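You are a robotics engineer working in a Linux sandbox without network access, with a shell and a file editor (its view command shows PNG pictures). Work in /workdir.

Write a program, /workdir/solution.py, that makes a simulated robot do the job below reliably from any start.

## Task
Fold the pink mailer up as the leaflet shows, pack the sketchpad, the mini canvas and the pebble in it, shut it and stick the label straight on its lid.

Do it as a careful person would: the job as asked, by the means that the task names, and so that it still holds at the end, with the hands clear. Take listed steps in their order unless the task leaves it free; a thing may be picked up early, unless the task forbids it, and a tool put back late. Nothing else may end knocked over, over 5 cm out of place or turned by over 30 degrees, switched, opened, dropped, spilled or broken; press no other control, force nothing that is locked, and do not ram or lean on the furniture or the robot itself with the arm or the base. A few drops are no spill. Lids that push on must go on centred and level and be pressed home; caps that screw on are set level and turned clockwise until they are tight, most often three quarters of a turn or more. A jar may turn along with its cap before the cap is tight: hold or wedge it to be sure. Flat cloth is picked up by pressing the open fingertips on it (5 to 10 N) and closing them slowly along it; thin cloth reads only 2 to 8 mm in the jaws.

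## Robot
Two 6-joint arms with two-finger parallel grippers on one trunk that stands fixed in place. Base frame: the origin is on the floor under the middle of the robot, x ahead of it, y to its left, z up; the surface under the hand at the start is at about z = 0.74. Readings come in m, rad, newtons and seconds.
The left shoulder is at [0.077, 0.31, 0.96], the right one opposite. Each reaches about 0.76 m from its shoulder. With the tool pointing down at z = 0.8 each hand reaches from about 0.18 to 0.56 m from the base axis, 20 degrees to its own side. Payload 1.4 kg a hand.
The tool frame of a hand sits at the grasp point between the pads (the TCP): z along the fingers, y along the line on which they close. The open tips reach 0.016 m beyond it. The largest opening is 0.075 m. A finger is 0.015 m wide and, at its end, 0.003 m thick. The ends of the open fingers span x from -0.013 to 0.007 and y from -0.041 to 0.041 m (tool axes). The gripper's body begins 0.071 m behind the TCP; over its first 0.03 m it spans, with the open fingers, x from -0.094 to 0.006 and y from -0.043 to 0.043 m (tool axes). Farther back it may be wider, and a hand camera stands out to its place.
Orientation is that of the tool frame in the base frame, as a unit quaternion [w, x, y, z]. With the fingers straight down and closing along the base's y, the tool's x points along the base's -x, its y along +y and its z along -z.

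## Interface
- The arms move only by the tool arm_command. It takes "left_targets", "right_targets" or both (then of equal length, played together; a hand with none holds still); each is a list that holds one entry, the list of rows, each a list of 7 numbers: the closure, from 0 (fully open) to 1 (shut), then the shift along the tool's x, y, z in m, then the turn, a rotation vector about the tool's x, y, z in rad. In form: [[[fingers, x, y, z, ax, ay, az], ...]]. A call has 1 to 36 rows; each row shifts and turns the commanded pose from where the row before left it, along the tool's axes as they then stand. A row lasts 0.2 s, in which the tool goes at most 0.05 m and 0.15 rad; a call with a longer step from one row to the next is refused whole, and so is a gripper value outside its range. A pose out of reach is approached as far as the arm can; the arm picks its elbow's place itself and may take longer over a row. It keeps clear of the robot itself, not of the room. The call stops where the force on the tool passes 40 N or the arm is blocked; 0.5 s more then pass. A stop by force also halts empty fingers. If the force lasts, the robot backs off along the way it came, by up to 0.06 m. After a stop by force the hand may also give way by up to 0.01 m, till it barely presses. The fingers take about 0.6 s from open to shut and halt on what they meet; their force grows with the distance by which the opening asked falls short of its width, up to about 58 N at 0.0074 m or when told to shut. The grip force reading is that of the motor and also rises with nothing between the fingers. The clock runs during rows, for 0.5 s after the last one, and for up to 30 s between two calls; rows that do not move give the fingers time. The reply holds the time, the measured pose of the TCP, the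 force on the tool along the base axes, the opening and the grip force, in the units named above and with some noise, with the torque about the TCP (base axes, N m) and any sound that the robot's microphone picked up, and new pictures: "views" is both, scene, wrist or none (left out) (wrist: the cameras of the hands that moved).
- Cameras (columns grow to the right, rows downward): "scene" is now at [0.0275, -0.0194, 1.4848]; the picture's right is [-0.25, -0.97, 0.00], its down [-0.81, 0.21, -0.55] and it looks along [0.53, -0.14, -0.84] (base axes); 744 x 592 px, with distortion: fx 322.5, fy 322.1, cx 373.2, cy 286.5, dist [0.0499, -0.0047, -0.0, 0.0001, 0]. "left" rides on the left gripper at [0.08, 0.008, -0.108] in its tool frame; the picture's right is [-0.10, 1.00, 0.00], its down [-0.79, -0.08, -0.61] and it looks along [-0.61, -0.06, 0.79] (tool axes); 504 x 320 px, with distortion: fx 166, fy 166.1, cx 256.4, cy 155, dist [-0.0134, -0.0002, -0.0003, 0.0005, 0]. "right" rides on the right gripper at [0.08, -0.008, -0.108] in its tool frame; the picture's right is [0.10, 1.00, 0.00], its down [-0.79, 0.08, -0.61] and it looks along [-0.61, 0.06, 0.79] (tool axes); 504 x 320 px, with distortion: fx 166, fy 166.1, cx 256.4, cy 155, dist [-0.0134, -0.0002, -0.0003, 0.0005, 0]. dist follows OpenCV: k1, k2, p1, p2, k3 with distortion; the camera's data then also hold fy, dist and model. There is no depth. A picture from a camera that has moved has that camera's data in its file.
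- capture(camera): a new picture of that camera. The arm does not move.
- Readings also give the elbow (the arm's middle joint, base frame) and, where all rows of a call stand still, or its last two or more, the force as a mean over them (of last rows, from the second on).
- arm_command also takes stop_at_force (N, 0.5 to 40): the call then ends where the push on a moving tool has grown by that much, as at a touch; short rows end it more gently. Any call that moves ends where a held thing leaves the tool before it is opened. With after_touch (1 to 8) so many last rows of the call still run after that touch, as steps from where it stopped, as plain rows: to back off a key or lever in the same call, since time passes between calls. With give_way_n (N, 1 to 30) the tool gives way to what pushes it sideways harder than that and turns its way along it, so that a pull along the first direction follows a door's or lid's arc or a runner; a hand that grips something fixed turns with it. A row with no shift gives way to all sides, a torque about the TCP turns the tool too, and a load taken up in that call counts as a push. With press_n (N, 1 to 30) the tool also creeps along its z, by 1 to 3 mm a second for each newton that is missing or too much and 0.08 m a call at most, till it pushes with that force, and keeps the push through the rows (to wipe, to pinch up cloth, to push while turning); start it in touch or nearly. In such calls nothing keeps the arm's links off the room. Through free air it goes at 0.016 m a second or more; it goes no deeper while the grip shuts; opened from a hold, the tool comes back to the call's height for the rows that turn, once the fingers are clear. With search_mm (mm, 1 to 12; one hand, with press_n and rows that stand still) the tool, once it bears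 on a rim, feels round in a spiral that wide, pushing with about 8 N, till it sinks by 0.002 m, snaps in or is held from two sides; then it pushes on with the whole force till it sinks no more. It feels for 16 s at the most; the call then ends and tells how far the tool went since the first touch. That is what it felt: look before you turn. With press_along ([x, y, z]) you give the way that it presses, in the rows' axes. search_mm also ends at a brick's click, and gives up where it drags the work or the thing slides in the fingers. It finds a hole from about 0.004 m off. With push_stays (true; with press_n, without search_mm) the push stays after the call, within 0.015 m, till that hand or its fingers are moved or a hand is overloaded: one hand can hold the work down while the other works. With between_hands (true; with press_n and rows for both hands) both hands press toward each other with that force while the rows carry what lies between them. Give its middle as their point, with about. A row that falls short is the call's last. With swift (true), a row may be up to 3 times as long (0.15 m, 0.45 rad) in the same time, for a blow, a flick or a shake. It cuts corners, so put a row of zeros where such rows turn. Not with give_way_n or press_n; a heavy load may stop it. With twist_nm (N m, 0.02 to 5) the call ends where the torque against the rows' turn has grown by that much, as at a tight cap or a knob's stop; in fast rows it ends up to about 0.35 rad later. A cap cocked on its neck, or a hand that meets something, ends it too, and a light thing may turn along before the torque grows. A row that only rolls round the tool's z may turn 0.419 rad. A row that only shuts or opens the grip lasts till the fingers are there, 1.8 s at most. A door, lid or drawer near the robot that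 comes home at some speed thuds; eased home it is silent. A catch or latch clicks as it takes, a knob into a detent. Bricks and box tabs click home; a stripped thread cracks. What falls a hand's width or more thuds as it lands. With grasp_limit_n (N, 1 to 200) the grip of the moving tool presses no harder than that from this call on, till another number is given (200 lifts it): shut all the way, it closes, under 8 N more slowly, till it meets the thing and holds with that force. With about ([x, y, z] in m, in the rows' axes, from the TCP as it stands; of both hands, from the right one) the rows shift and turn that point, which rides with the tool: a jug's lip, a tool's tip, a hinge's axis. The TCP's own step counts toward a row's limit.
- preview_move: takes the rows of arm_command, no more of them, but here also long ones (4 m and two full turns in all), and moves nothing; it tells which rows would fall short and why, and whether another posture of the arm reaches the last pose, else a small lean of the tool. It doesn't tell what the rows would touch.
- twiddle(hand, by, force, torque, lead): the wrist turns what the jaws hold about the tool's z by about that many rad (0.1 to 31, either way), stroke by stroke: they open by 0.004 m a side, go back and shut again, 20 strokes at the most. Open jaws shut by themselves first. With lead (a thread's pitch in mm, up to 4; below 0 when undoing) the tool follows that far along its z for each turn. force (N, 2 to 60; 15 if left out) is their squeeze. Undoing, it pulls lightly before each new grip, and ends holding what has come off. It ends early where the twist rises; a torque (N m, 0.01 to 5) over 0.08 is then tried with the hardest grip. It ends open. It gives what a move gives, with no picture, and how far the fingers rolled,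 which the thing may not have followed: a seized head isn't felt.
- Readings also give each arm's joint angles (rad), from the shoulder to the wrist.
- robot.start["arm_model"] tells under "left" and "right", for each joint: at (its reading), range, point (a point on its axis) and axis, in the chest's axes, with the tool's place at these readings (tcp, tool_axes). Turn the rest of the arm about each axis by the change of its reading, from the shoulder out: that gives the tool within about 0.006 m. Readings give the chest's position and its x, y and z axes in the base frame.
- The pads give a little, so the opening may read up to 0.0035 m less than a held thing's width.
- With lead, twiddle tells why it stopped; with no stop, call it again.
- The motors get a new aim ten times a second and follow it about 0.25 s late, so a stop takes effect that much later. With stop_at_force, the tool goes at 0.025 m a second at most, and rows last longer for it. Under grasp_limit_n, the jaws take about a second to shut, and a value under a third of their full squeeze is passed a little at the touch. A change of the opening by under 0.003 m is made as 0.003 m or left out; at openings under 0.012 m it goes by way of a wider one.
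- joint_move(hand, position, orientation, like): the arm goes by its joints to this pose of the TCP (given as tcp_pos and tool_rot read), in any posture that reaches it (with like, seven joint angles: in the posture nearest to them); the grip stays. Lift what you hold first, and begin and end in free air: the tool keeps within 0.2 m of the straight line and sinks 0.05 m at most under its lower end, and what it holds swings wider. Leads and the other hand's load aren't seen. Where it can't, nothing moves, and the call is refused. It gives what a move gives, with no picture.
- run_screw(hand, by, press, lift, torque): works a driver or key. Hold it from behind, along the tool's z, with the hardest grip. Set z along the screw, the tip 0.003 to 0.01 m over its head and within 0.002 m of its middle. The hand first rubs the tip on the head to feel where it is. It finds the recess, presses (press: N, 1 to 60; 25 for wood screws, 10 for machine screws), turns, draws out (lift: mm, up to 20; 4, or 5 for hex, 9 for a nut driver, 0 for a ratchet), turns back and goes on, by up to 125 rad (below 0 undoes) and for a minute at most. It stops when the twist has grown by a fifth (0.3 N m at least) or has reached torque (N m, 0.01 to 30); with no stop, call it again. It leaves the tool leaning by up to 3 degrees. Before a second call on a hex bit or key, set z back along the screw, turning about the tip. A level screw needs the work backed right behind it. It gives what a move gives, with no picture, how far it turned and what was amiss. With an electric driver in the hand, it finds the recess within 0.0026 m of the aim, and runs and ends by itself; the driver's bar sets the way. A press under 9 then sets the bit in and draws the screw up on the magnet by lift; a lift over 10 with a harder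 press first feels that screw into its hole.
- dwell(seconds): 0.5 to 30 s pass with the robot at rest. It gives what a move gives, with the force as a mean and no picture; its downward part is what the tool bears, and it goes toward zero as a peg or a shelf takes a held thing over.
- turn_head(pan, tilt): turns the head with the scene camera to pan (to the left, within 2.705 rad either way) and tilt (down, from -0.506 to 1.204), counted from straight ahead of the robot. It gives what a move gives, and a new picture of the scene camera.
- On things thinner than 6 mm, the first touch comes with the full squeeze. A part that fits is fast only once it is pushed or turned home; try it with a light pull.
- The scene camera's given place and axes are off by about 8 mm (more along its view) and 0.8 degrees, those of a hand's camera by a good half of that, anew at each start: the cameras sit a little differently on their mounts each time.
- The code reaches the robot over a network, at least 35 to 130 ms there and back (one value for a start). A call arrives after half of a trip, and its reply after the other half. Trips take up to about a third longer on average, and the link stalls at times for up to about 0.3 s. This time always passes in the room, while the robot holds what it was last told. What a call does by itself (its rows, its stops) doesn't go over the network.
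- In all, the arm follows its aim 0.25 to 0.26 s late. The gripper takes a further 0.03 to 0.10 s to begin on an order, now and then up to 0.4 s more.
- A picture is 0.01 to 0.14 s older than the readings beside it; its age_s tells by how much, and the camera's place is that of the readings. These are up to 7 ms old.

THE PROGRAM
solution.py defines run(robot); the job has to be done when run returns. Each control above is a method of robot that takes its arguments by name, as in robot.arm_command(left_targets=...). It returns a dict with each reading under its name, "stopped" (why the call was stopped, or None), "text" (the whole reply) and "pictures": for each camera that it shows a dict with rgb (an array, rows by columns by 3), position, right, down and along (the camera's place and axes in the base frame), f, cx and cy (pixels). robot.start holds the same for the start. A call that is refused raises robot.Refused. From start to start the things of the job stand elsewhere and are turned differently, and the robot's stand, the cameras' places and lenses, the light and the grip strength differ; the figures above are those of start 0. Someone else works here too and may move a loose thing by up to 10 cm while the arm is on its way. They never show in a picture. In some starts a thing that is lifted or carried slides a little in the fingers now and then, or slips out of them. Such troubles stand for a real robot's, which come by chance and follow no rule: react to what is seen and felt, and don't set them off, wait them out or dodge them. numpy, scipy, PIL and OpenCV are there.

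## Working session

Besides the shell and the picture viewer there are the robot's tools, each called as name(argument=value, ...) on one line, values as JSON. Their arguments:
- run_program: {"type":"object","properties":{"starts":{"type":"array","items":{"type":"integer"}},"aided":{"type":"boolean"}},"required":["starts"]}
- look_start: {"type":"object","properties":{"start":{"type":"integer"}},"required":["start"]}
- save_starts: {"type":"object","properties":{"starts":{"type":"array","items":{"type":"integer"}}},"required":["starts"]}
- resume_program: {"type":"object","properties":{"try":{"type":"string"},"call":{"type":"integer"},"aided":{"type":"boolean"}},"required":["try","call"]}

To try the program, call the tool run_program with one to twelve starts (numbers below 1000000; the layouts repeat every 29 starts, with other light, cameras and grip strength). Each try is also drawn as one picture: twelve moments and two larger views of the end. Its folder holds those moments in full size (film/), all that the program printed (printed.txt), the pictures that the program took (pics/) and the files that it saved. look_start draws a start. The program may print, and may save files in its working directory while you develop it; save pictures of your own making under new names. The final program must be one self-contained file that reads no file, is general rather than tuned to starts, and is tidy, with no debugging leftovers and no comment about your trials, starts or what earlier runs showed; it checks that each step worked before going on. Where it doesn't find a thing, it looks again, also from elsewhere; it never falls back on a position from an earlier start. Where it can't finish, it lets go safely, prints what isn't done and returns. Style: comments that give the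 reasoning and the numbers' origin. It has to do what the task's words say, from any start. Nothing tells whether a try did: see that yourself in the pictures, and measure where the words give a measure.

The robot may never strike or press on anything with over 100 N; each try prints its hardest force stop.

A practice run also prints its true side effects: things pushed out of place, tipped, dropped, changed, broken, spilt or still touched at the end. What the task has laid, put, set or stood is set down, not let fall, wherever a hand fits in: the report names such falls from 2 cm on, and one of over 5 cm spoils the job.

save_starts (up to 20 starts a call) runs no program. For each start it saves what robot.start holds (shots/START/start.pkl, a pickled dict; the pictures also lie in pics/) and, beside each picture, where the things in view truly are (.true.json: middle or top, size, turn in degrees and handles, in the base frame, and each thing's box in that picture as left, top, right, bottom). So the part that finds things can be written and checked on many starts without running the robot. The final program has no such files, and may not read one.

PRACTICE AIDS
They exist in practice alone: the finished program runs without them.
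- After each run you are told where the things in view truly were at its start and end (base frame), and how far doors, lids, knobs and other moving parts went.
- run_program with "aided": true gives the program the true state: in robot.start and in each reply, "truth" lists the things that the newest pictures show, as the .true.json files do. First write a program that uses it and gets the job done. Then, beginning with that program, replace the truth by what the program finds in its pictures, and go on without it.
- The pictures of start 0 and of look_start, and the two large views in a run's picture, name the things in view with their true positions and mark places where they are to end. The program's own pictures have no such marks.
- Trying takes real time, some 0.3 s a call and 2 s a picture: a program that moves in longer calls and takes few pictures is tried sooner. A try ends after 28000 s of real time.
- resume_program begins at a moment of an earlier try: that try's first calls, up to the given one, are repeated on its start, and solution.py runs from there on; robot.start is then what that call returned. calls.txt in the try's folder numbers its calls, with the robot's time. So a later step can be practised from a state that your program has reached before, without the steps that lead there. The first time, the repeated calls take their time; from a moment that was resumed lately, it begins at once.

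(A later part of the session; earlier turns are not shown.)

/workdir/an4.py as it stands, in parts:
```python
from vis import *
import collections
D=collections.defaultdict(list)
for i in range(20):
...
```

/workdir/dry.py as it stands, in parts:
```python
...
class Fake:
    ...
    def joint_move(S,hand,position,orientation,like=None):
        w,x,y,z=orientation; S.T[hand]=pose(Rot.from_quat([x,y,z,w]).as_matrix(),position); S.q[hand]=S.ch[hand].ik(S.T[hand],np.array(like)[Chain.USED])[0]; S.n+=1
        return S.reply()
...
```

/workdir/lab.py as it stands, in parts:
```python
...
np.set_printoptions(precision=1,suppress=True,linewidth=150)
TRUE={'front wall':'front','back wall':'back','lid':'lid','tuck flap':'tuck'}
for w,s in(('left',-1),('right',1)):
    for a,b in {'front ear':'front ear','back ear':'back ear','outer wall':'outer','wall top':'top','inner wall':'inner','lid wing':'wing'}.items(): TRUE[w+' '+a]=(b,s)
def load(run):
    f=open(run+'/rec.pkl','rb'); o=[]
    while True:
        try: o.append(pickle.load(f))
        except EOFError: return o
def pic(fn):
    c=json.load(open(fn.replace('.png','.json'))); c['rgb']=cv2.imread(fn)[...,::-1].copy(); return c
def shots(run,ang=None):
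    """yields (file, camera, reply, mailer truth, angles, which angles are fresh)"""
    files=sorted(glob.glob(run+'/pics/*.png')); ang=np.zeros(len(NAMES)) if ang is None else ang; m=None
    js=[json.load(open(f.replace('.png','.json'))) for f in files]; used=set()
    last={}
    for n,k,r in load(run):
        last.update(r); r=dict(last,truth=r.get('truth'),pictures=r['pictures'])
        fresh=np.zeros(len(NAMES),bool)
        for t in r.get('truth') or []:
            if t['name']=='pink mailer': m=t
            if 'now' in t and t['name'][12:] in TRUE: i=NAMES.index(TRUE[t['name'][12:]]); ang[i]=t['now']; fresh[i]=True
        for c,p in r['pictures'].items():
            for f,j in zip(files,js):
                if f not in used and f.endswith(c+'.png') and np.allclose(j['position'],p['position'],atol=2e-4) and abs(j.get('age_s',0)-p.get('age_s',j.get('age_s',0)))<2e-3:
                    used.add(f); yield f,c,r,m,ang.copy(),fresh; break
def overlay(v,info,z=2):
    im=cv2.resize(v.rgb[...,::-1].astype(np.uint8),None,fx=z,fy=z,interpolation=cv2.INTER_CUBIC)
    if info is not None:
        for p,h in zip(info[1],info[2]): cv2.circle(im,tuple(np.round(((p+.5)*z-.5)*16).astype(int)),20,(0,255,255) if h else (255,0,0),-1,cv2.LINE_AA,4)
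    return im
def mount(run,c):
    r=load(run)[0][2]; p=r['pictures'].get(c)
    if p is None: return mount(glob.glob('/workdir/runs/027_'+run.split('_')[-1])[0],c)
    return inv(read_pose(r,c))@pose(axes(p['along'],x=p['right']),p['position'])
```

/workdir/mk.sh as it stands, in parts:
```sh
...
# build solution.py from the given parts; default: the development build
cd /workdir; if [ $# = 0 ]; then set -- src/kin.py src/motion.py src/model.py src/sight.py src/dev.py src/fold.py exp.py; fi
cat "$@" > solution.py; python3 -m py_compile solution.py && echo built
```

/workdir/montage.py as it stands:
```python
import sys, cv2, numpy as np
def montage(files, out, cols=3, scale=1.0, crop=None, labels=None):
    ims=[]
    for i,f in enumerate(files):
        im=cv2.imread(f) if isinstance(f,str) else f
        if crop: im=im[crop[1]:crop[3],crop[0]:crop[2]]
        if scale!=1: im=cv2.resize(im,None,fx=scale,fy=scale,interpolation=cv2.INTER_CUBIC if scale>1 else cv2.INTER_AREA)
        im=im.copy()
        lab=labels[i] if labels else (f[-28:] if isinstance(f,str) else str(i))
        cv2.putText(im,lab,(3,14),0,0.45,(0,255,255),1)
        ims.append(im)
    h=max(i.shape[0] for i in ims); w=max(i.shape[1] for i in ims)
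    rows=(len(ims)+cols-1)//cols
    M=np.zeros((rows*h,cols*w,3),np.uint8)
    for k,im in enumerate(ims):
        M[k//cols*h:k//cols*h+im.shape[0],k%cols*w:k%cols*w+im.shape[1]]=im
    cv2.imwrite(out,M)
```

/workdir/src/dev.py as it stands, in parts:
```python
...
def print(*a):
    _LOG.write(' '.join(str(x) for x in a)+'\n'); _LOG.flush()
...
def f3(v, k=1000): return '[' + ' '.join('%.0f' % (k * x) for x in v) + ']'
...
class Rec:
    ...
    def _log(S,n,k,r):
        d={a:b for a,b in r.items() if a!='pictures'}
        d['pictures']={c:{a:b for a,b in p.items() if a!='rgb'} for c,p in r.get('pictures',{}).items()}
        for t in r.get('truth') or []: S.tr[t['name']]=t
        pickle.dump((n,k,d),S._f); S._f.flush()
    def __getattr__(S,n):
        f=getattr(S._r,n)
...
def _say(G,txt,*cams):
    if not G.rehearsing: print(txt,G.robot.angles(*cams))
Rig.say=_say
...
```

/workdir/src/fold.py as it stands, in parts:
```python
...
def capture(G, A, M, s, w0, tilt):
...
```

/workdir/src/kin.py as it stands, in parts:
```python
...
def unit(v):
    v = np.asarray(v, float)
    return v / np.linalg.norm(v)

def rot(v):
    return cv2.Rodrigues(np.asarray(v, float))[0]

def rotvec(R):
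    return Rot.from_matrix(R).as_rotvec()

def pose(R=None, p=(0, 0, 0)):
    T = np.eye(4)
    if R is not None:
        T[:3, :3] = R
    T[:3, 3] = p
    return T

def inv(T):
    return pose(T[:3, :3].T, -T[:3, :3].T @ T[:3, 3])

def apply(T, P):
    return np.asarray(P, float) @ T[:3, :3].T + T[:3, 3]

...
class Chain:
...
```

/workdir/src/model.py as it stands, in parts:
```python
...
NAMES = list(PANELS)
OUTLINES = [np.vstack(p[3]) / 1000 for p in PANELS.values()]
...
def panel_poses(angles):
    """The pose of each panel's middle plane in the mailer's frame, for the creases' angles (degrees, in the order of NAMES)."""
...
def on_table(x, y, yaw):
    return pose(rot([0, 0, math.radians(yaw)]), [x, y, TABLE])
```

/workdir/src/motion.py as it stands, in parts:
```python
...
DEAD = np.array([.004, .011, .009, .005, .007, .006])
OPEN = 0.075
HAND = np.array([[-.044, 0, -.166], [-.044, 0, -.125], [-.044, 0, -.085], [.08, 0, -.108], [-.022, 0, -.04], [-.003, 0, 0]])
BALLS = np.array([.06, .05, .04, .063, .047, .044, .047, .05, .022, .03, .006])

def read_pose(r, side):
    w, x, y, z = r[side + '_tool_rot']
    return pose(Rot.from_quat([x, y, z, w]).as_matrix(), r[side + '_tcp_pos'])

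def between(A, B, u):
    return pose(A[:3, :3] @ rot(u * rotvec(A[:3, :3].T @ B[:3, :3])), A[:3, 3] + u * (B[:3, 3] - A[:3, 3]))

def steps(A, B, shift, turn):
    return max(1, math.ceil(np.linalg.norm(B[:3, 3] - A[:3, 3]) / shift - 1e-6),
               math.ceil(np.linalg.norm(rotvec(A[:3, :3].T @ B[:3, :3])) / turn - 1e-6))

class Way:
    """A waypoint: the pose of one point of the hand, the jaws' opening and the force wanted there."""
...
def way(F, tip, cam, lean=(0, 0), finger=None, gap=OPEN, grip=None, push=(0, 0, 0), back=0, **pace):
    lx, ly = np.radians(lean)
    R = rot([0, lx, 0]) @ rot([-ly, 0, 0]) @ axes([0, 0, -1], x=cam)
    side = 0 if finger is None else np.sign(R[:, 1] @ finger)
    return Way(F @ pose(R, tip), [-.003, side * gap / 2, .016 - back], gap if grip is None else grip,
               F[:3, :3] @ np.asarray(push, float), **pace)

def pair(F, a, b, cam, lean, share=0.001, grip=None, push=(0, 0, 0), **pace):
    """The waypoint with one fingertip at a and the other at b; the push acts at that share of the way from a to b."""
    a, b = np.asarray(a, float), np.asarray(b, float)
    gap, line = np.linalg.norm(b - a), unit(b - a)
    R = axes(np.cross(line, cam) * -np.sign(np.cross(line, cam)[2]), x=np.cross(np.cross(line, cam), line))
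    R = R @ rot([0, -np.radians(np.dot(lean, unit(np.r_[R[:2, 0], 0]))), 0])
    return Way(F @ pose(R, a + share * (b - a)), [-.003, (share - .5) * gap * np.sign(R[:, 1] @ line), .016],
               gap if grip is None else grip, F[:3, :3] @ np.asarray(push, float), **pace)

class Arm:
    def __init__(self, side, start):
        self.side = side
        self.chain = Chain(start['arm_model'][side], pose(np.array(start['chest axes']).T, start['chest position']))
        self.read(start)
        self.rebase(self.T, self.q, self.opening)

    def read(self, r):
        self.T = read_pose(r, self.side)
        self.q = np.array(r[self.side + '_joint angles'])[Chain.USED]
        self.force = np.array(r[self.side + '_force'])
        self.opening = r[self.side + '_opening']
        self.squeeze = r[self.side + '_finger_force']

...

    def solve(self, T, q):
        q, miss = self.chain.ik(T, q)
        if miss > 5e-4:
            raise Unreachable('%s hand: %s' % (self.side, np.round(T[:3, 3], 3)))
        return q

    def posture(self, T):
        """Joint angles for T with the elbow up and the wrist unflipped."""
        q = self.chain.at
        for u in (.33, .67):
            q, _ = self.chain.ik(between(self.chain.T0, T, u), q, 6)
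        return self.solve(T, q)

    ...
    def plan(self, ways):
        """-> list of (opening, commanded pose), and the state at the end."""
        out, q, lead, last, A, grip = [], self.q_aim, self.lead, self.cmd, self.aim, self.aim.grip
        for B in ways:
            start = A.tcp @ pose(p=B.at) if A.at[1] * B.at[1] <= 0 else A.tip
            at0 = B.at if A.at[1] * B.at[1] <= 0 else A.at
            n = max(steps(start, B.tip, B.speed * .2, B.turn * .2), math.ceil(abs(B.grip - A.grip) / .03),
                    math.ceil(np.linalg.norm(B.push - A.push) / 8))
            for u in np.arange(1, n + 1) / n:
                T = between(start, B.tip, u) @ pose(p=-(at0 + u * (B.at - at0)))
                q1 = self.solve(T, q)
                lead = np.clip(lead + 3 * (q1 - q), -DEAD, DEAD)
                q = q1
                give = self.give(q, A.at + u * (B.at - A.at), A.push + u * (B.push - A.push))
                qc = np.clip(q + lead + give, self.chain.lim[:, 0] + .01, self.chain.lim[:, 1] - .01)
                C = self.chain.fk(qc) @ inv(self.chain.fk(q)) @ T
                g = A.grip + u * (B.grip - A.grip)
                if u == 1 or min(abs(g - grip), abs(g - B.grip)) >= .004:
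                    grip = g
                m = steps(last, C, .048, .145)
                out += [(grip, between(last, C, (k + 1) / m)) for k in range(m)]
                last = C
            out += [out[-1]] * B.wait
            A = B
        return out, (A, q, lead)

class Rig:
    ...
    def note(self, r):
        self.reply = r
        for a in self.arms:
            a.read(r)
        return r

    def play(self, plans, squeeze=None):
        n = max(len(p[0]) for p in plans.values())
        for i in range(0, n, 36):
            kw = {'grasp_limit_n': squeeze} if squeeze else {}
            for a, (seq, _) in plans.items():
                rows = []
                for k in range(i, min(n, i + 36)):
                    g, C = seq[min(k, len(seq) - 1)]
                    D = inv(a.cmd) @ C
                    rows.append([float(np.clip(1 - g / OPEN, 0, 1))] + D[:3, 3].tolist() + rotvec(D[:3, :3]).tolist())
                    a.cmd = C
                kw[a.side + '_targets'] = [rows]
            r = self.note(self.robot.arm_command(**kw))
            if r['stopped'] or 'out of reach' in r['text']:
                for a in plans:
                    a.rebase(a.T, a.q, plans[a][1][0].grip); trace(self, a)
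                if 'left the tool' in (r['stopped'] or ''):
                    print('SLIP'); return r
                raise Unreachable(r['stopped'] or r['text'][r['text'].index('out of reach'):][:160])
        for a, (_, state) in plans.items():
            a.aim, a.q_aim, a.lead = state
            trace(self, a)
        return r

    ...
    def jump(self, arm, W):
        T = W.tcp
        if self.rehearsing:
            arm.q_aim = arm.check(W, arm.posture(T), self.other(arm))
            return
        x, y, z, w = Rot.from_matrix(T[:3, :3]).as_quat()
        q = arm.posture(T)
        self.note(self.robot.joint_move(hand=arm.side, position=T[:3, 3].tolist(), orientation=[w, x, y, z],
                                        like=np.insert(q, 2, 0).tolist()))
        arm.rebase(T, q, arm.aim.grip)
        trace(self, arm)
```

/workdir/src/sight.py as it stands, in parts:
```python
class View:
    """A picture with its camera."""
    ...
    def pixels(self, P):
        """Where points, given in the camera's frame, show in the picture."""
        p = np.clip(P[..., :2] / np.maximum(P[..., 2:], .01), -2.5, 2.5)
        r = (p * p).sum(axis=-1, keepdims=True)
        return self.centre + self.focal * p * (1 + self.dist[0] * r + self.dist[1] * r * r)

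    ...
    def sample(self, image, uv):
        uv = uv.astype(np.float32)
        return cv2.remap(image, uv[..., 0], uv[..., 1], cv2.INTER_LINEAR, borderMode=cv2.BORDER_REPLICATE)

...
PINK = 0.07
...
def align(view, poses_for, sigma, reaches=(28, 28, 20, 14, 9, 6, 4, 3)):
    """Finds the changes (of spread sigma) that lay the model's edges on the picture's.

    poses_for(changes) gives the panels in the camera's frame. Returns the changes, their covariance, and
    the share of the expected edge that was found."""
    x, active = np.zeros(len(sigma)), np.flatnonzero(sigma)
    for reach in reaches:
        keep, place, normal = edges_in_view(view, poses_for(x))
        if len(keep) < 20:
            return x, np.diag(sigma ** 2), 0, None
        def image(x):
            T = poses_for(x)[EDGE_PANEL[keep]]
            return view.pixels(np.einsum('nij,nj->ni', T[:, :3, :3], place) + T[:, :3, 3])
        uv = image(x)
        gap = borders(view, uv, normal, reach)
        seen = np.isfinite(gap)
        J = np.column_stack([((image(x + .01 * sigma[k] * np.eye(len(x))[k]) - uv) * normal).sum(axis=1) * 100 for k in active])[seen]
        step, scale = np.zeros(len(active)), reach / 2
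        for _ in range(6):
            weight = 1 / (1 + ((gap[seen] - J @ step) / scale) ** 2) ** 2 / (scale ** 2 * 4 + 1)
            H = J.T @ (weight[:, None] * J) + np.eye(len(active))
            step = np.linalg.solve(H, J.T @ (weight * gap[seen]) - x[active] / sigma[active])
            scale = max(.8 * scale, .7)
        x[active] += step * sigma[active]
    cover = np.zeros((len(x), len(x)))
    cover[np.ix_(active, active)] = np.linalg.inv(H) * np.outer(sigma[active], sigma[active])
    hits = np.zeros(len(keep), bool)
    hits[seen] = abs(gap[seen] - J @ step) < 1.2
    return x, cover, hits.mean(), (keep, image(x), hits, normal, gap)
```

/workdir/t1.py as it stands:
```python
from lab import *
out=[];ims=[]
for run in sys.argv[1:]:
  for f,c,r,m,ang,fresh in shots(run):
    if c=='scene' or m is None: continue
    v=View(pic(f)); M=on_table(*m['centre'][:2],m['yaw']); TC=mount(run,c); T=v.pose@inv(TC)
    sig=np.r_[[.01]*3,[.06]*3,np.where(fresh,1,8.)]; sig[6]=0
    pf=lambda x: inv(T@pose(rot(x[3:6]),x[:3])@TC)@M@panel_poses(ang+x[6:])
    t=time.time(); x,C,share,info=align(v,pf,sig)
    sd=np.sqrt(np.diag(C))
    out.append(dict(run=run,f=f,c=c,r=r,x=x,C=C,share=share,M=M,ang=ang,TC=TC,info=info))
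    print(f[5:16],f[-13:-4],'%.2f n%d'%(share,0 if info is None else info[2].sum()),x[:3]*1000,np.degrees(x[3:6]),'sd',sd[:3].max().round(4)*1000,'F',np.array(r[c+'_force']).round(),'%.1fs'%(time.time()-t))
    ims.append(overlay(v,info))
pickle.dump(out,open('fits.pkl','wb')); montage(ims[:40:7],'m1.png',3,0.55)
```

run_program(starts=[7])

```text
start 7: the program ran to its end; ended at 12 s after 11 calls; force stops 0; side effects: none; picture: runs/031_start7/film.png
truly, at the start (base frame, m): pink mailer middle [0.429, -0.146, 0.741], turned -77.0 degrees; sketchpad middle [0.447, 0.382, 0.754], turned -40.0 degrees; pink mailer inside top [0.433, -0.145, 0.743], turned -77.0 degrees; mini canvas middle [0.537, 0.363, 0.754], turned -124.0 degrees; pebble middle [0.487, 0.3, 0.755], turned 52.0 degrees; label middle [0.614, 0.251, 0.821], turned -128.0 degrees; pink mailer left front ear middle [0.316, -0.053, 0.741], turned to -0.0 degrees (shut 90.0, open 0.0); pink mailer left wall top middle [0.394, 0.01, 0.741], turned to 0.0 degrees (shut 90.0, open 0.0); pink mailer left inner wall middle [0.386, 0.043, 0.741], turned to 0.0 degrees (shut 90.0, open 0.0); pink mailer left outer wall middle [0.401, -0.024, 0.741], turned to -0.0 degrees (shut 90.0, open 0.0); pink mailer front wall middle [0.341, -0.166, 0.741], turned to 0.0 degrees (shut 90.0, open 0.0); pink mailer left back ear middle [0.49, -0.013, 0.741], turned to 0.0 degrees (shut 90.0, open 0.0); pink mailer back wall middle [0.518, -0.126, 0.741], turned to -0.0 degrees (shut 90.0, open 0.0); pink mailer right front ear middle [0.368, -0.279, 0.741], turned to -0.0 degrees (shut 90.0, open 0.0); pink mailer left lid wing middle [0.581, -0.003, 0.741], turned to 0.0 degrees (shut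 90.0, open 0.0); pink mailer right outer wall middle [0.457, -0.268, 0.741], turned to -0.0 degrees (shut 90.0, open 0.0)
truly, at the end (base frame, m): pink mailer middle [0.429, -0.146, 0.741], turned -77.0 degrees; sketchpad middle [0.447, 0.382, 0.754], turned -40.0 degrees; pink mailer inside top [0.433, -0.145, 0.743], turned -77.0 degrees; mini canvas middle [0.537, 0.363, 0.754], turned -124.0 degrees; pebble middle [0.487, 0.3, 0.755], turned 52.0 degrees; label middle [0.614, 0.251, 0.821], turned -128.0 degrees; pink mailer left front ear middle [0.316, -0.053, 0.741], turned to -0.0 degrees (shut 90.0, open 0.0); pink mailer left outer wall middle [0.401, -0.024, 0.741], turned to -0.0 degrees (shut 90.0, open 0.0); pink mailer front wall middle [0.341, -0.166, 0.741], turned to 0.0 degrees (shut 90.0, open 0.0); pink mailer left wall top middle [0.394, 0.01, 0.741], turned to 0.0 degrees (shut 90.0, open 0.0); pink mailer left inner wall middle [0.386, 0.043, 0.741], turned to 0.0 degrees (shut 90.0, open 0.0); pink mailer left back ear middle [0.49, -0.013, 0.741], turned to 0.0 degrees (shut 90.0, open 0.0); pink mailer back wall middle [0.518, -0.126, 0.741], turned to -0.0 degrees (shut 90.0, open 0.0); pink mailer right front ear middle [0.368, -0.279, 0.741], turned to -0.0 degrees (shut 90.0, open 0.0); pink mailer right outer wall middle [0.457, -0.268, 0.741], turned to -0.0 degrees (shut 90.0, open 0.0); pink mailer left lid wing middle [0.581, -0.003, 0.741], turned to 0.0 degrees (shut 90.0, open 0.0)
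truly, parts that move: pink mailer left front ear turns from 90 (shut) to 0 (open) degrees: -0 at the start, -0 to -0 on the way, -0 at the end; pink mailer left wall top turns from 90 (shut) to 0 (open) degrees: 0 at the start, 0 to 0 on the way, 0 at the end; pink mailer left inner wall turns from 90 (shut) to 0 (open) degrees: 0 at the start, 0 to 0 on the way, 0 at the end; pink mailer left outer wall turns from 90 (shut) to 0 (open) degrees: -0 at the start, -0 to -0 on the way, -0 at the end; pink mailer front wall turns from 90 (shut) to 0 (open) degrees: 0 at the start, 0 to 0 on the way, 0 at the end; pink mailer left back ear turns from 90 (shut) to 0 (open) degrees: 0 at the start, 0 to 0 on the way, 0 at the end; pink mailer back wall turns from 90 (shut) to 0 (open) degrees: -0 at the start, -0 to -0 on the way, -0 at the end; pink mailer right front ear turns from 90 (shut) to 0 (open) degrees: -0 at the start, -0 to -0 on the way, -0 at the end
```

```bash
cd /workdir; cat > t2.py <<'E'
from lab import *
ims=[]
for f,c,r,m,ang,fresh in shots('runs/031_start7'):
    if c!='right' or f.endswith('000_right.png'): continue
    v=View(pic(f)); TL=read_pose(r,'left'); tip=v.pixels(apply(inv(v.pose)@TL,[0,0,0])); print(f,tip,np.linalg.norm(v.pose[:3,3]-TL[:3,3]))
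    # virtual camera looking straight at the fingers: rectify onto the finger's x-z or y-z plane
    a=0 if not ims else 1
    U,Z=np.meshgrid(np.arange(-.05,.05,.00017),np.arange(-.07,.035,.00017)); P=np.zeros(U.shape+(3,)); P[...,a]=U; P[...,2]=Z
    im=v.sample(v.rgb,v.pixels(apply(inv(v.pose)@TL,P)))
    im=np.ascontiguousarray(((im/255)**.6*255)[...,::-1].astype(np.uint8))
    for k in range(-5,6): cv2.line(im,(int((k*.01+.05)/.00017),0),(int((k*.01+.05)/.00017),999),(0,255,255) if k==0 else (90,90,0),1)
    for k in range(-7,4): cv2.line(im,(0,int((k*.01+.07)/.00017)),(999,int((k*.01+.07)/.00017)),(0,255,255) if k==0 else (90,90,0),1)
    ims.append(im); print(TL[:3,:3].T@unit(TL[:3,3]-v.pose[:3,3])*10)
montage(ims,'m1.png',2,1)
E
python3 t2.py
```

```text
runs/031_start7/pics/005_right.png [396.  160.3] 0.1494802328068832
[ 0.9  9.8 -1.9]
runs/031_start7/pics/011_right.png [392.8 164.4] 0.14639170058442522
[-9.8  0.7 -1.9]
```

View /workdir/m1.png

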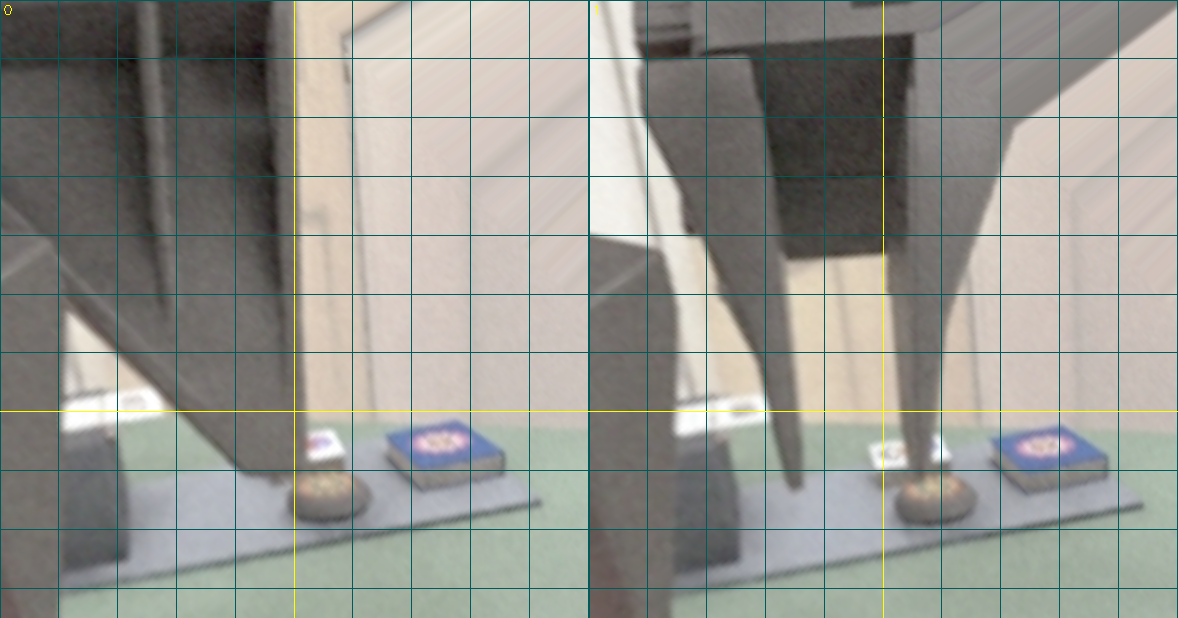

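```bash
cd /workdir
cat >> src/sight.py <<'E'

def finger_offset(view, tool, opening):
    """Where the camera really sits on its hand: the shift (tool axes) that lays the fingers' outline on the picture.

    Returns the shift and the share of the outline that was found."""
    # The outline of a finger's last 20 mm as its camera sees it: (x, distance from the pad's plane, z) in mm.
    chain = np.array(FINGER) / 1000
    place, along = [], []
    for side in (-1, 1):
        points = chain * [1, side, 1] + [0, side * opening / 2, 0]
        for a, b, count in zip(points, points[1:], FINGER_N):
            place += [a + u * (b - a) for u in (np.arange(count) + .5) / count]
            along += [side * unit(b - a)] * count
    place, along, to_camera = np.array(place), np.array(along), inv(view.pose) @ tool
    image = lambda shift, P=place: view.pixels(apply(to_camera, P - shift))
    normal = (image(0, place + .001 * along) - image(0))[:, ::-1] * [1, -1]
    normal /= np.linalg.norm(normal, axis=1, keepdims=True)
    light = np.log(view.grey + 10)
    rise = lambda uv, n: view.sample(light, uv + n) - view.sample(light, uv - n)
    # A coarse search over image shifts first, since the mount may be off by more than a fingertip's width.
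    grid = np.mgrid[-10:10.5:.5, -10:10.5:.5].reshape(2, -1).T
    best = grid[np.minimum(rise(image(0) + grid[:, None], normal), .3).sum(axis=1).argmax()]
    shift, offsets = np.zeros(3), np.arange(-2.5, 2.6, .1)
    for _ in range(4):
        uv = image(shift) + best
        line = uv[:, None] + offsets[:, None] * normal[:, None]
        slope = view.sample(view.grey, line + .7 * normal[:, None]) - view.sample(view.grey, line - .7 * normal[:, None])
        gap = offsets[slope.argmax(axis=1)]
        weight = (slope.max(axis=1) > 6) / (1 + gap ** 2) ** 2
        J = np.column_stack([((image(shift + 1e-4 * e) - image(shift)) * normal).sum(axis=1) * 1e4 for e in np.eye(3)])
        shift = shift + np.linalg.solve(J.T @ (weight[:, None] * J) + 4e3 * np.eye(3), J.T @ (weight * (gap + normal @ best)))
        best = np.zeros(2)
    return shift, (weight > .5).mean(), (uv, weight > .5, gap)

FINGER = [(-20, 1.4, -1), (-4, 0, 14.5), (6.5, 0, 16), (6.5, 3, 16), (6.5, 7, -4)]
FINGER_N = (8, 5, 3, 10)
E
cat > t2.py <<'E'
from lab import *
S=[];G=[];ims=[]
for i in range(20):
    r=pickle.load(open(f'shots/{i}/start.pkl','rb'))
    for c in ('right',):
        v=View(r['pictures'][c]); d,share,(uv,ok,gap)=finger_offset(v,read_pose(r,c),r[c+'_opening']); print(i,c,d*1000,'%.2f'%share,end=' | ')
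        S.append(d); G.append(np.where(ok,gap,np.nan)); ims.append(overlay(v,(None,uv,ok),5)[120*5:185*5,195*5:330*5])
print('\nmean',np.mean(S,0)*1000,np.std(S,0)*1000); print(np.nanmedian(G,0).reshape(2,-1)); montage(ims[:4],'m1.png',2,.9)
E
python3 t2.py
```

```text
0 right [-2.5  1.   3.6] 0.94 | 1 right [ 5.6 -3.1 -3.4] 0.87 | 2 right [ 0.5  0.8 -0.2] 0.88 | 3 right [-1.1  1.6  4.5] 0.87 | 4 right [4.4 8.  1.2] 0.77 | 5 right [ 1.2 -1.3  3.8] 0.88 | 6 right [-5.4 10.7  8.6] 0.92 | 7 right [3.5 0.4 0.9] 0.92 | 8 right [ 6.   4.2 -2.8] 0.81 | 9 right [-0.6  0.5 -0.5] 0.87 | 10 right [-3.  -2.   3.1] 0.92 | 11 right [-1.8  1.2 -7.7] 0.85 | 12 right [ 0.2 -3.5  1.6] 0.90 | 13 right [ 5.9 -2.5  0.1] 0.90 | 14 right [ 8.  -3.3 -1.3] 0.87 | 15 right [ 5.6  1.1 -3.8] 0.94 | 16 right [-2.3  1.   6.9] 0.92 | 17 right [3.3 7.7 3.2] 0.90 | 18 right [ 9.4 -4.9 -7. ] 0.77 | 19 right [-1.7  0.5 -8.4] 0.87 | 
mean [1.8 0.9 0.1] [4.  4.  4.5]
[[ 0.6  0.6  0.5  0.4  0.2  0.2  0.  -0.2 -0.2 -0.3 -0.3 -0.3 -0.4 -0.1  0.2  0.2  0.1  0.1  0.2  0.1  0.1  0.  -0.1 -0.1 -0.2 -0.3]
 [ 0.6  0.5  0.5  0.5  0.3  0.2  0.   0.  -0.1  0.  -0.2 -0.2 -0.3 -0.1  0.   0.2  0.2  0.2  0.2  0.2  0.1  0.1  0.1  0.1  0.   0. ]]
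```

```bash
cd /workdir; sed -i 's/^FINGER = .*/FINGER = [(-20, .7, -1), (-4, .3, 14.5), (6.5, .25, 16), (6.5, 3.1, 16), (6.5, 6.8, -4)]/' src/sight.py; python3 t2.py | tail -3; cat > t3.py <<'E'
from lab import *
for run in ('027_start7','027_start0','027_start13','030_start7'):
  o=[]
  for f,c,r,m,ang,fresh in shots('runs/'+run):
    if c=='scene' or c=='left' or r[c+'_opening']<.02: continue
    v=View(pic(f)); TC=mount('runs/'+run,c); d,share,_=finger_offset(v,v.pose@inv(TC),r[c+'_opening']); o.append('%s g%d %.2f'%(d*1000,r[c+'_opening']*1000,share))
  print(run,' | '.join(o))
E
python3 t3.py
```

```text
mean [ 1.7  0.9 -0.1] [4.1 4.  4.6]
[[ 0.   0.1  0.1  0.1  0.1  0.1  0.   0.   0.   0.   0.  -0.1 -0.2 -0.1  0.  -0.1 -0.1  0.1  0.   0.1  0.   0.   0.   0.  -0.  -0.1]
 [ 0.1  0.2  0.2  0.3  0.2  0.2  0.1  0.2  0.2  0.2  0.  -0.1 -0.2 -0.3 -0.2 -0.1  0.1  0.2  0.3  0.2  0.1  0.1  0.2  0.1  0.2  0.2]]
027_start7 [3.4 0.3 0.6] g75 1.00 | [3.7 0.3 0.5] g74 1.00 | [3.8 0.3 0.4] g49 1.00 | [3.5 0.3 0.5] g75 1.00 | [3.8 0.4 0.3] g49 0.96 | [3.4 0.4 0.6] g75 1.00 | [3.5 0.3 0.5] g75 1.00 | [4.  0.3 0. ] g50 1.00 | [3.6 0.3 0.5] g74 0.98 | [3.9 0.3 0.2] g50 1.00 | [3.5 0.3 0.6] g75 1.00
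027_start0 [-2.7  1.   3.7] g75 1.00 | [-2.6  1.1  3.3] g74 0.98 | [-2.5  1.1  4. ] g49 1.00 | [-2.6  1.   3.3] g74 1.00 | [-2.3  1.1  3. ] g50 1.00 | [-2.5  1.1  2.9] g75 0.98 | [-2.4  1.   2.9] g74 0.98 | [-2.4  1.   3. ] g50 0.96 | [-2.5  1.   3.3] g75 0.96 | [-2.3  1.   3.2] g50 1.00 | [-2.6  1.1  3.5] g74 0.85
027_start13 [ 5.9 -2.4 -0.1] g75 0.98 | [ 5.9 -2.4 -0.3] g75 1.00 | [ 6.1 -2.4 -0.1] g50 1.00 | [ 5.8 -2.5 -0.1] g74 1.00 | [ 6.2 -2.4 -0.2] g50 0.90 | [ 6.  -2.5 -0.4] g74 0.92 | [ 5.9 -2.4 -0.2] g74 0.98 | [ 6.2 -2.5 -0.6] g50 0.96 | [ 5.9 -2.5 -0.1] g75 1.00 | [ 6.1 -2.5 -0.2] g49 1.00 | [ 5.8 -2.4  0.1] g74 1.00
030_start7 [ 4.1 -0.1 -0.2] g34 0.94 | [ 3.9 -0.1 -0.2] g40 0.98 | [ 3.3 -0.1  1.1] g74 0.98 | [ 3.3 -0.1  1. ] g75 1.00 | [ 3.3 -0.2  1. ] g75 1.00 | [ 3.2 -0.1  1.2] g75 0.87 | [ 3.3 -0.1  1. ] g75 1.00 | [ 3.3 -0.1  1. ] g75 1.00 | [ 3.7 -0.   0.3] g25 0.98
```

```bash
cd /workdir; python3 - <<'E'
s=open('t1.py').read()
s=s.replace("TC=mount(run,c); T=v.pose@inv(TC)","TC=mount(run,c); T=v.pose@inv(TC); TC=pose(p=OFF.get((run[-7:].strip('_'),c),np.zeros(3)))@TC")
s=s.replace("out=[];","OFF={('start7','right'):np.array([3.4,.2,.7])/1000}\nout=[];").replace("in shots(run):","in shots(run,A0()):").replace("for run in sys","def A0():\n    a=np.zeros(17)\n    if int(run[5:8])>28:\n        for s in(-1,1):\n            for n,x in(('front ear',78),('back ear',78),('outer',44),('inner',20)): a[NAMES.index((n,s))]=x\n    return a\nfor run in sys")
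s=s.replace("'%.1fs'%(time.time()-t))","'tip',apply(inv(M)@T@pose(rot(x[3:6]),x[:3]),[.001,0,.016])*1000,apply(inv(M)@T,[-.003,0,.016])*1000)").replace("'sd',sd[:3].max().round(4)*1000,'F',np.array(r[c+'_force']).round(),","").replace("ims[:40:7]","ims[1:7]")
open('t1.py','w').write(s)
E
python3 t1.py runs/030_start7 | cut -c12-140
```

```text
 159_right 0.64 n241 [-2.  -0.1 -0.2] [-1.1 -1.3 -2.7] tip [138.4  -2.2 140.6] [138.8  -0.7 141. ]
 166_right 0.67 n206 [-1.2  1.6 -0.4] [-0.9 -0.3 -2.3] tip [93.2 81.1 79.3] [95.2 83.7 79.3]
 173_right 0.50 n235 [-0.3 -3.8 -1.9] [ 0.9 -1.1 -2. ] tip [ 97.5 -24.5  51. ] [ 94.1 -28.6  49.4]
 175_right 0.51 n263 [-3.4 -2.1 -0.3] [ 1.  -1.2 -2.2] tip [ 93.5  52.4 107.1] [ 93.3  50.  106.8]
 178_right 0.49 n230 [-3.5 -1.  -1.8] [ 1.  -1.2 -1.5] tip [ 89.7 -11.4  51.4] [ 89.5 -12.4  49.5]
 180_right 0.59 n299 [-3.8 -1.7 -1.6] [ 0.6 -1.2 -1.4] tip [ 94.  -52.3 119.2] [ 94.1 -53.8 117.3]
 183_right 0.63 n324 [-3.8 -1.9 -1.4] [ 0.6 -1.2 -1.5] tip [ 93.6 -51.9 119.3] [ 93.7 -53.6 117.5]
 187_right 0.49 n241 [-4.5 -1.3 -1.5] [ 1.  -1.1 -1.8] tip [ 89.  -10.8  41.1] [ 89.7 -11.9  39.2]
 189_right 0.47 n197 [-3.7 -3.1 -0.2] [ 1.3 -1.5 -1.7] tip [ 80.6 -12.5  10.5] [ 80.8 -15.9  11. ]
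 /193_left 0.26 n80 [ 2.1 10.4 -2.9] [ 0.   1.6 -4. ] tip [-170.1   -7.2   49. ] [-158.9   -2.    51.3]
 /195_left 0.08 n16 [-0.2 -1.9  5.1] [ 1.2  0.6 -1. ] tip [-188.6    3.3    5.2] [-190.1    6.    11.4]
 /197_left 0.05 n10 [0.3 0.8 4.3] [-0.4  1.4 -1.1] tip [-208.     7.1    4.1] [-206.2   10.1    9.5]
 /199_left 0.03 n7 [ 0.5 -0.3  0.8] [-0.2 -0.2  0.3] tip [-216.4    4.1    1.4] [-215.7    8.     3.4]
 /201_left 0.11 n27 [1.9 0.2 7.1] [-1.3 -2.  -0.3] tip [-200.5   11.3   39.2] [-199.3   14.    47.6]
 /204_left 0.19 n66 [ 1.3  0.5 -2.2] [-2.4  2.3 -3.1] tip [-202.2    8.7  138.7] [-199.8   14.6  138.4]
```

View /workdir/m1.png

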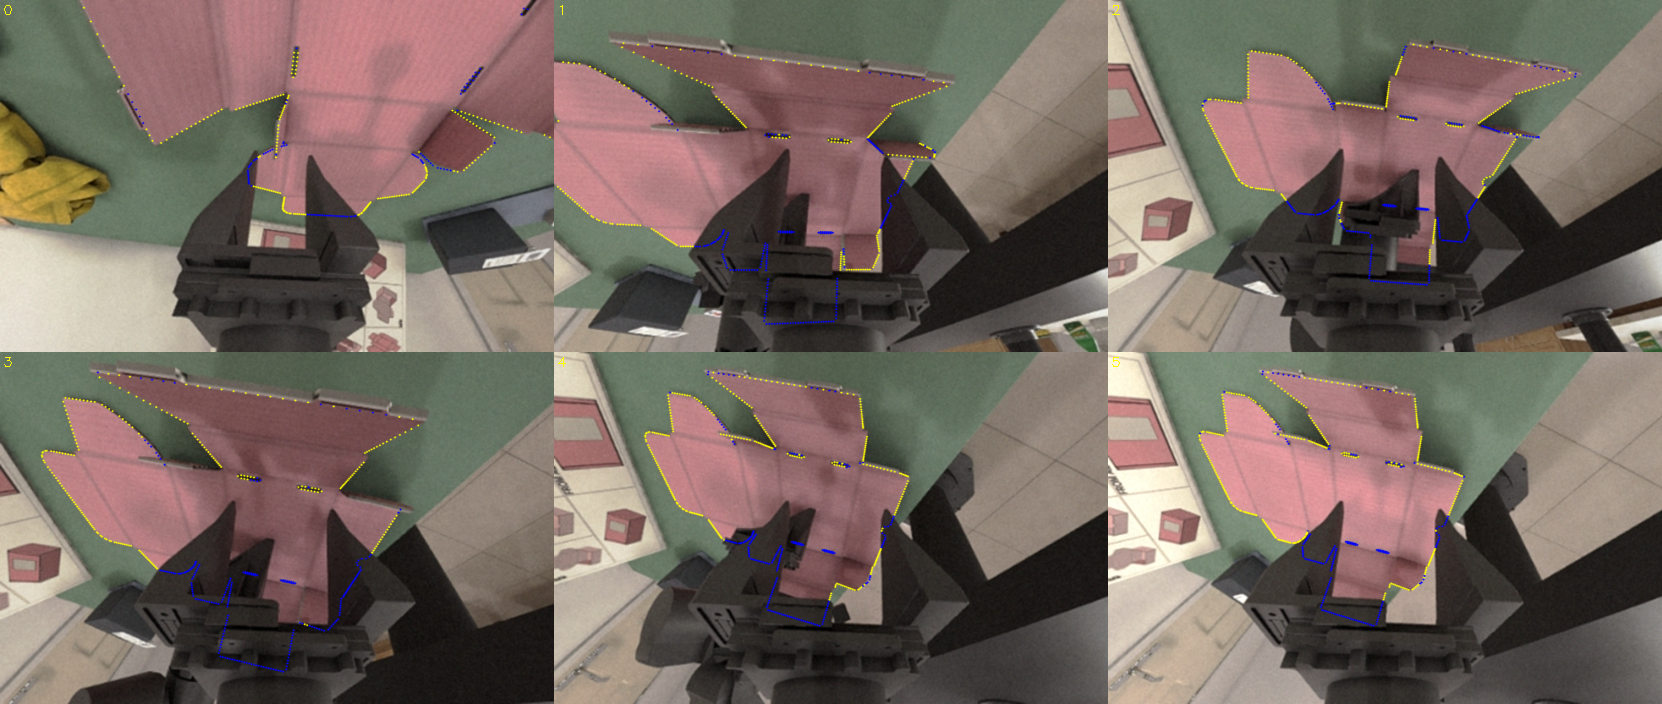

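```bash
cd /workdir; python3 - <<'E'
import json
print({round(x['centre'][2],3) for i in range(20) for x in json.load(open(f'shots/{i}/pics/000_scene.true.json'))['things'] if x['name']=='pink mailer'})
s=open('src/motion.py').read()
s=s.replace("OPEN = 0.075\n","OPEN = 0.075\nTIP = np.array([.001, 0, .016])\n")
s=s.replace("[-.003, side * gap / 2, .016 - back]","TIP + [0, side * gap / 2, -back]").replace("[-.003, (share - .5) * gap * np.sign(R[:, 1] @ line), .016]","TIP + [0, (share - .5) * gap * np.sign(R[:, 1] @ line), 0]")
s=s.replace("share=0.001","share=0")
a=s.index("        self.read(start)\n"); b=s.index("    def solve(self")
s=s[:a]+'''        self.error, self.slack = np.eye(4), np.array([.006] * 3 + [.05] * 3)
        self.mount, self.offsets = inv(read_pose(start, side)) @ View(start['pictures'][side]).pose if side in start['pictures'] else MOUNT[side], []
        self.read(start)
        self.rebase(self.T, self.q, self.opening)

    def read(self, r):
        self.T = read_pose(r, self.side) @ self.error
        self.q = np.array(r[self.side + '_joint angles'])[Chain.USED]
        self.force = np.array(r[self.side + '_force'])
        self.opening = r[self.side + '_opening']
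        self.squeeze = r[self.side + '_finger_force']

    def rebase(self, T, q, grip):
        self.cmd, self.q_aim, self.lead = T.copy(), q.copy(), np.zeros(6)
        self.aim = Way(T @ pose(p=TIP), TIP, grip)

    def correct(self, change):
        """The hand has been seen to lie off by this much (tool axes) from where it was thought to be."""
        self.error, self.chain.T0 = self.error @ change, self.chain.T0 @ change
        self.T, self.cmd = self.T @ change, self.cmd @ change
        self.aim.tip = self.aim.tcp @ change @ pose(p=self.aim.at)

'''+s[b:]
a=s.index("        out, q, lead, last, A, grip"); b=s.index("                q1 = self.solve(T, q)")
s=s[:a]+'''        out, q, last, A, grip = [], self.q_aim, self.cmd, self.aim, self.aim.grip
        lead = np.clip(self.lead + 2 * (q - self.q), -DEAD, DEAD)
        for B in ways:
            n = max(min(steps(T, B.tip, B.speed * .2, B.turn * .2) for T in (A.tip, A.tcp @ pose(p=B.at))),
                    math.ceil(abs(B.grip - A.grip) / .03), math.ceil(np.linalg.norm(B.push - A.push) / 8))
            for u in np.arange(1, n + 1) / n:
                T = between(A.tip, B.tip, u) @ pose(p=-(A.at + u * (B.at - A.at)))
'''+s[b:]
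s=s.replace("                    D = inv(a.cmd) @ C\n","                    D = a.error @ inv(a.cmd) @ C @ inv(a.error)\n")
s=s.replace("""        x, y, z, w = Rot.from_matrix(T[:3, :3]).as_quat()
        q = arm.posture(T)
        self.note(self.robot.joint_move(hand=arm.side, position=T[:3, 3].tolist(), orientation=[w, x, y, z],""","""        q, told = arm.posture(T), T @ inv(arm.error)
        x, y, z, w = Rot.from_matrix(told[:3, :3]).as_quat()
        self.note(self.robot.joint_move(hand=arm.side, position=told[:3, 3].tolist(), orientation=[w, x, y, z],""")
s=s.replace("self.mount, self.offsets = inv(read_pose(start, side)) @ View(start['pictures'][side]).pose if side in start['pictures'] else MOUNT[side], []","self.mount, self.offsets = mount_of(start, side), []")
open('src/motion.py','w').write(s)

s=open('src/sight.py').read()
a=s.index("    cover = np.zeros"); b=s.index("def finger_offset")
s=s[:a]+'''    spread = sigma.copy()
    spread[active] *= np.sqrt(np.diag(np.linalg.inv(H)))
    hits = np.zeros(len(keep), bool)
    hits[seen] = abs(gap[seen] - J @ step) < 1.3
    uv = image(x)
    # Where neither pink nor the green table lies on the card's side of an edge, an arm hides it.
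    misses = ~hits & (abs(view.sample(view.hue, (uv - 1.5 * normal)[None])[0]) > .045)
    return Fit(x, spread, hits.sum(), misses.sum(), (keep, uv, hits, misses))

Fit = collections.namedtuple('Fit', 'change spread hits misses info')

def cover(view, poses):
    """Pink pixels less green ones within the model's silhouette."""
    mask = np.zeros(view.hue.shape, np.uint8)
    for T, outline in zip(poses, OUTLINES):
        ring = np.concatenate([np.linspace(a, b, 4, endpoint=False) for a, b in zip(outline, np.roll(outline, -1, axis=0))])
        cv2.fillPoly(mask, [np.round(4 * view.pixels(ring @ T[:3, :2].T + T[:3, 3])).astype(np.int32)], 1, shift=2)
    hue = view.hue[mask > 0]
    return (hue > PINK).sum() - (hue < -.045).sum()

'''+s[b:]
s=s.replace("return x, np.diag(sigma ** 2), 0, None","return Fit(x, sigma, 0, 0, None)").replace("Returns the changes, their covariance, and\n    the share of the expected edge that was found.","")
s+='''
def shift(x):
    return pose(rot(x[3:6]), x[:3])

class Mailer:
    """What is known of the mailer: its place on the table and its creases' angles."""
    def __init__(self, x, y, yaw):
        self.place, self.angle = np.array([x, y, yaw], float), dict.fromkeys(NAMES, 0.)

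    @property
    def frame(self):
        return on_table(*self.place)

    def fit(self, view, hand, mount, slack, slide, loose, guesses):
        """Fits place, angles and the camera's own error; of the guesses for the angles, the best one wins."""
        sigma = np.r_[slack, slide, slide, 400 * slide, 0, [loose.get(name, 1.5) for name in NAMES[1:]]]
        best = None
        for guess in guesses:
            angles = np.array([guess.get(name, self.angle[name]) for name in NAMES], float)
            def poses_for(x):
                return inv(hand @ shift(x) @ mount) @ on_table(*self.place + x[6:9]) @ panel_poses(angles + x[9:])
            fit = align(view, poses_for, sigma)
            score = fit.hits - fit.misses + cover(view, poses_for(fit.change)) / 15
            if best is None or score > best[0]:
                best = score, fit, angles
        return best[1:]

def look(G, arm, slide=.004, loose={}, guesses=({},)):
    """Takes a picture with a hand's camera and brings that hand's error and the mailer up to date."""
    if G.rehearsing or G.robot.fake:
        return True
    view = View(G.robot.capture(camera=arm.side)['pictures'][arm.side])
    told = view.pose @ inv(arm.mount)
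    if arm.opening > .03 and len(arm.offsets) < 5:
        offset, share, _ = finger_offset(view, told, arm.opening)
        if share > .9:
            arm.offsets.append(offset)
    mount = pose(p=np.median(arm.offsets, axis=0) if arm.offsets else (0, 0, 0)) @ arm.mount
    box = G.box
    fit, angles = box.fit(view, told @ arm.error, mount, arm.slack, slide, loose, guesses)
    good = fit.hits > 50 and fit.misses < fit.hits
    if good:
        arm.correct(shift(fit.change))
        arm.slack = np.array([.002] * 3 + [.015] * 3)
        box.place += fit.change[6:9]
        box.angle = dict(zip(NAMES, angles + fit.change[9:]))
        box.spread = dict(zip(NAMES, fit.spread[9:]))
    trace_look(G, arm, view, fit, loose, good)
    return good
'''
open('src/sight.py','w').write(s)
s=open('src/kin.py').read()
open('src/kin.py','w').write("import collections\n"+s)

s=open('src/dev.py').read()
s+='''
TRUE={'front wall':'front','back wall':'back','lid':'lid','tuck flap':'tuck'}
for _w,_s in(('left',-1),('right',1)):
    for _a,_b in {'front ear':'front ear','back ear':'back ear','outer wall':'outer','wall top':'top','inner wall':'inner','lid wing':'wing'}.items(): TRUE[_w+' '+_a]=(_b,_s)
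def short(n): return n if isinstance(n,str) else 'LR'[n[1]>0]+''.join(w[0] for w in n[0].split())
def true_angles(G): return {TRUE[k[12:]]:t['now'] for k,t in G.robot.tr.items() if k[12:] in TRUE and 'now' in t}
def mount_of(start,side):
    if start.get('t',0)==0 and side in start['pictures']: return inv(read_pose(start,side))@View(start['pictures'][side]).pose
    return np.array(MOUNTS[side])
def trace_look(G,arm,view,fit,loose,good):
    ta=true_angles(G); m=G.robot.tr.get('pink mailer'); b=G.box
    d='' if m is None else 'dm[%.0f %.0f %.0f]'%((b.place[0]-m['centre'][0])*1000,(b.place[1]-m['centre'][1])*1000,b.place[2]-m['yaw'])
    fresh=G.robot.fresh
    print('look%d'%G.robot.n,'s' if arm is None else arm.side[0],'' if good else 'BAD','%d/%d'%(fit.hits,fit.misses),d,'' if arm is None else 'E'+f3(arm.error[:3,3])+f3(rotvec(arm.error[:3,:3]),57.3),
          ' '.join('%s=%.0f'%(short(n),b.angle[n])+('(%.0f)'%ta[n] if n in fresh else '') for n in NAMES[1:] if n in loose or (n in fresh and abs(ta[n]-b.angle[n])>5)))
    im=cv2.resize(view.rgb[...,::-1].astype(np.uint8),None,fx=1.5,fy=1.5,interpolation=cv2.INTER_CUBIC)
    if fit.info:
        for p,h,ms in zip(*fit.info[1:]): cv2.circle(im,tuple(np.round(((p+.5)*1.5-.5)*16).astype(int).tolist()),16,(0,255,255) if h else (0,0,255) if ms else (255,0,0),-1,cv2.LINE_AA,4)
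    cv2.imwrite('look%03d.jpg'%G.robot.n,im)
def from_truth(G,**angles):
    G.robot.angles('scene'); m=G.robot.tr['pink mailer']; G.box=Mailer(*m['centre'][:2],m['yaw'])
    for k,v in angles.items():
        for n in NAMES:
            if short(n)==k or short(n)[1:]==k: G.box.angle[n]=v
    if not G.robot.fake: G.box.angle.update(true_angles(G))
'''
s=s.replace("        for t in r.get('truth') or []: S.tr[t['name']]=t\n","        for t in r.get('truth') or []: S.tr[t['name']]=t\n        S.fresh={TRUE[t['name'][12:]] for t in r.get('truth') or [] if t['name'][12:] in TRUE}\n")
s=s.replace("    if not G.rehearsing: print(txt,G.robot.angles(*cams))","    if not G.rehearsing: print(txt,G.robot.angles(*cams))")
import sys; sys.path.insert(0,'.')
open('src/dev.py','w').write(s)
E
python3 - <<'E'
from lab import *
s=open('src/dev.py').read()
s+='MOUNTS=%r\n'%{c:np.round(mount('runs/027_start7',c),5).tolist() for c in('left','right')}
open('src/dev.py','w').write(s)
for c in ('left','right'): print([ (mount('runs/027_start%d'%i,c)[:3,3]*1000).round(1).tolist() for i in (7,0,13)])
E
```

```text
{0.741}
[[81.1, 7.5, -107.5], [79.5, 6.8, -107.6], [79.6, 6.4, -107.7]]
[[80.1, -8.5, -107.9], [79.1, -8.1, -108.0], [79.3, -8.4, -107.4]]
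```

```bash
cd /workdir; python3 - <<'E'
from lab import *
for i in (7,0,13):
    run='runs/027_start%d'%i; P=[inv(read_pose(r,c))@View(pic(f)).pose for f,c,r,m,a,_ in shots(run) if c=='right']
    print(i,(P[0][:3,3]*1000),np.median([p[:3,3] for p in P[1:]],0)*1000,np.std([p[:3,3] for p in P[1:]],0)*1000, np.degrees(rotvec(P[0][:3,:3].T@P[3][:3,:3])))
r=load(run)[0][2]; print(r['right_tcp_pos'],r['right_tool_rot'],r['pictures']['right']['position'],r['pictures']['right']['along']); print([l for l in r['text'].split('\n') if 'right_t' in l])
E
```

```text
7 [  80.1   -8.5 -107.9] [  80.4   -8.2 -107.9] [0.1 0.2 0.2] [-0.  0. -0.]
0 [  79.1   -8.1 -108. ] [  79.3   -8.1 -108. ] [0.2 0.2 0.3] [-0. -0. -0.]
13 [  79.3   -8.4 -107.4] [  79.2   -8.5 -107.8] [0.2 0.2 0.2] [ 0.1 -0.1  0. ]
[0.341, -0.2753, 1.0021] [-0.001, 0.0, 1.0, -0.004] [ 0.3 -0.3  1.1] [ 0.6  0.1 -0.8]
['right_tcp_pos: [0.341, -0.2753, 1.0021]', 'right_tool_rot: [-0.001, 0.0, 1.0, -0.004]']
```

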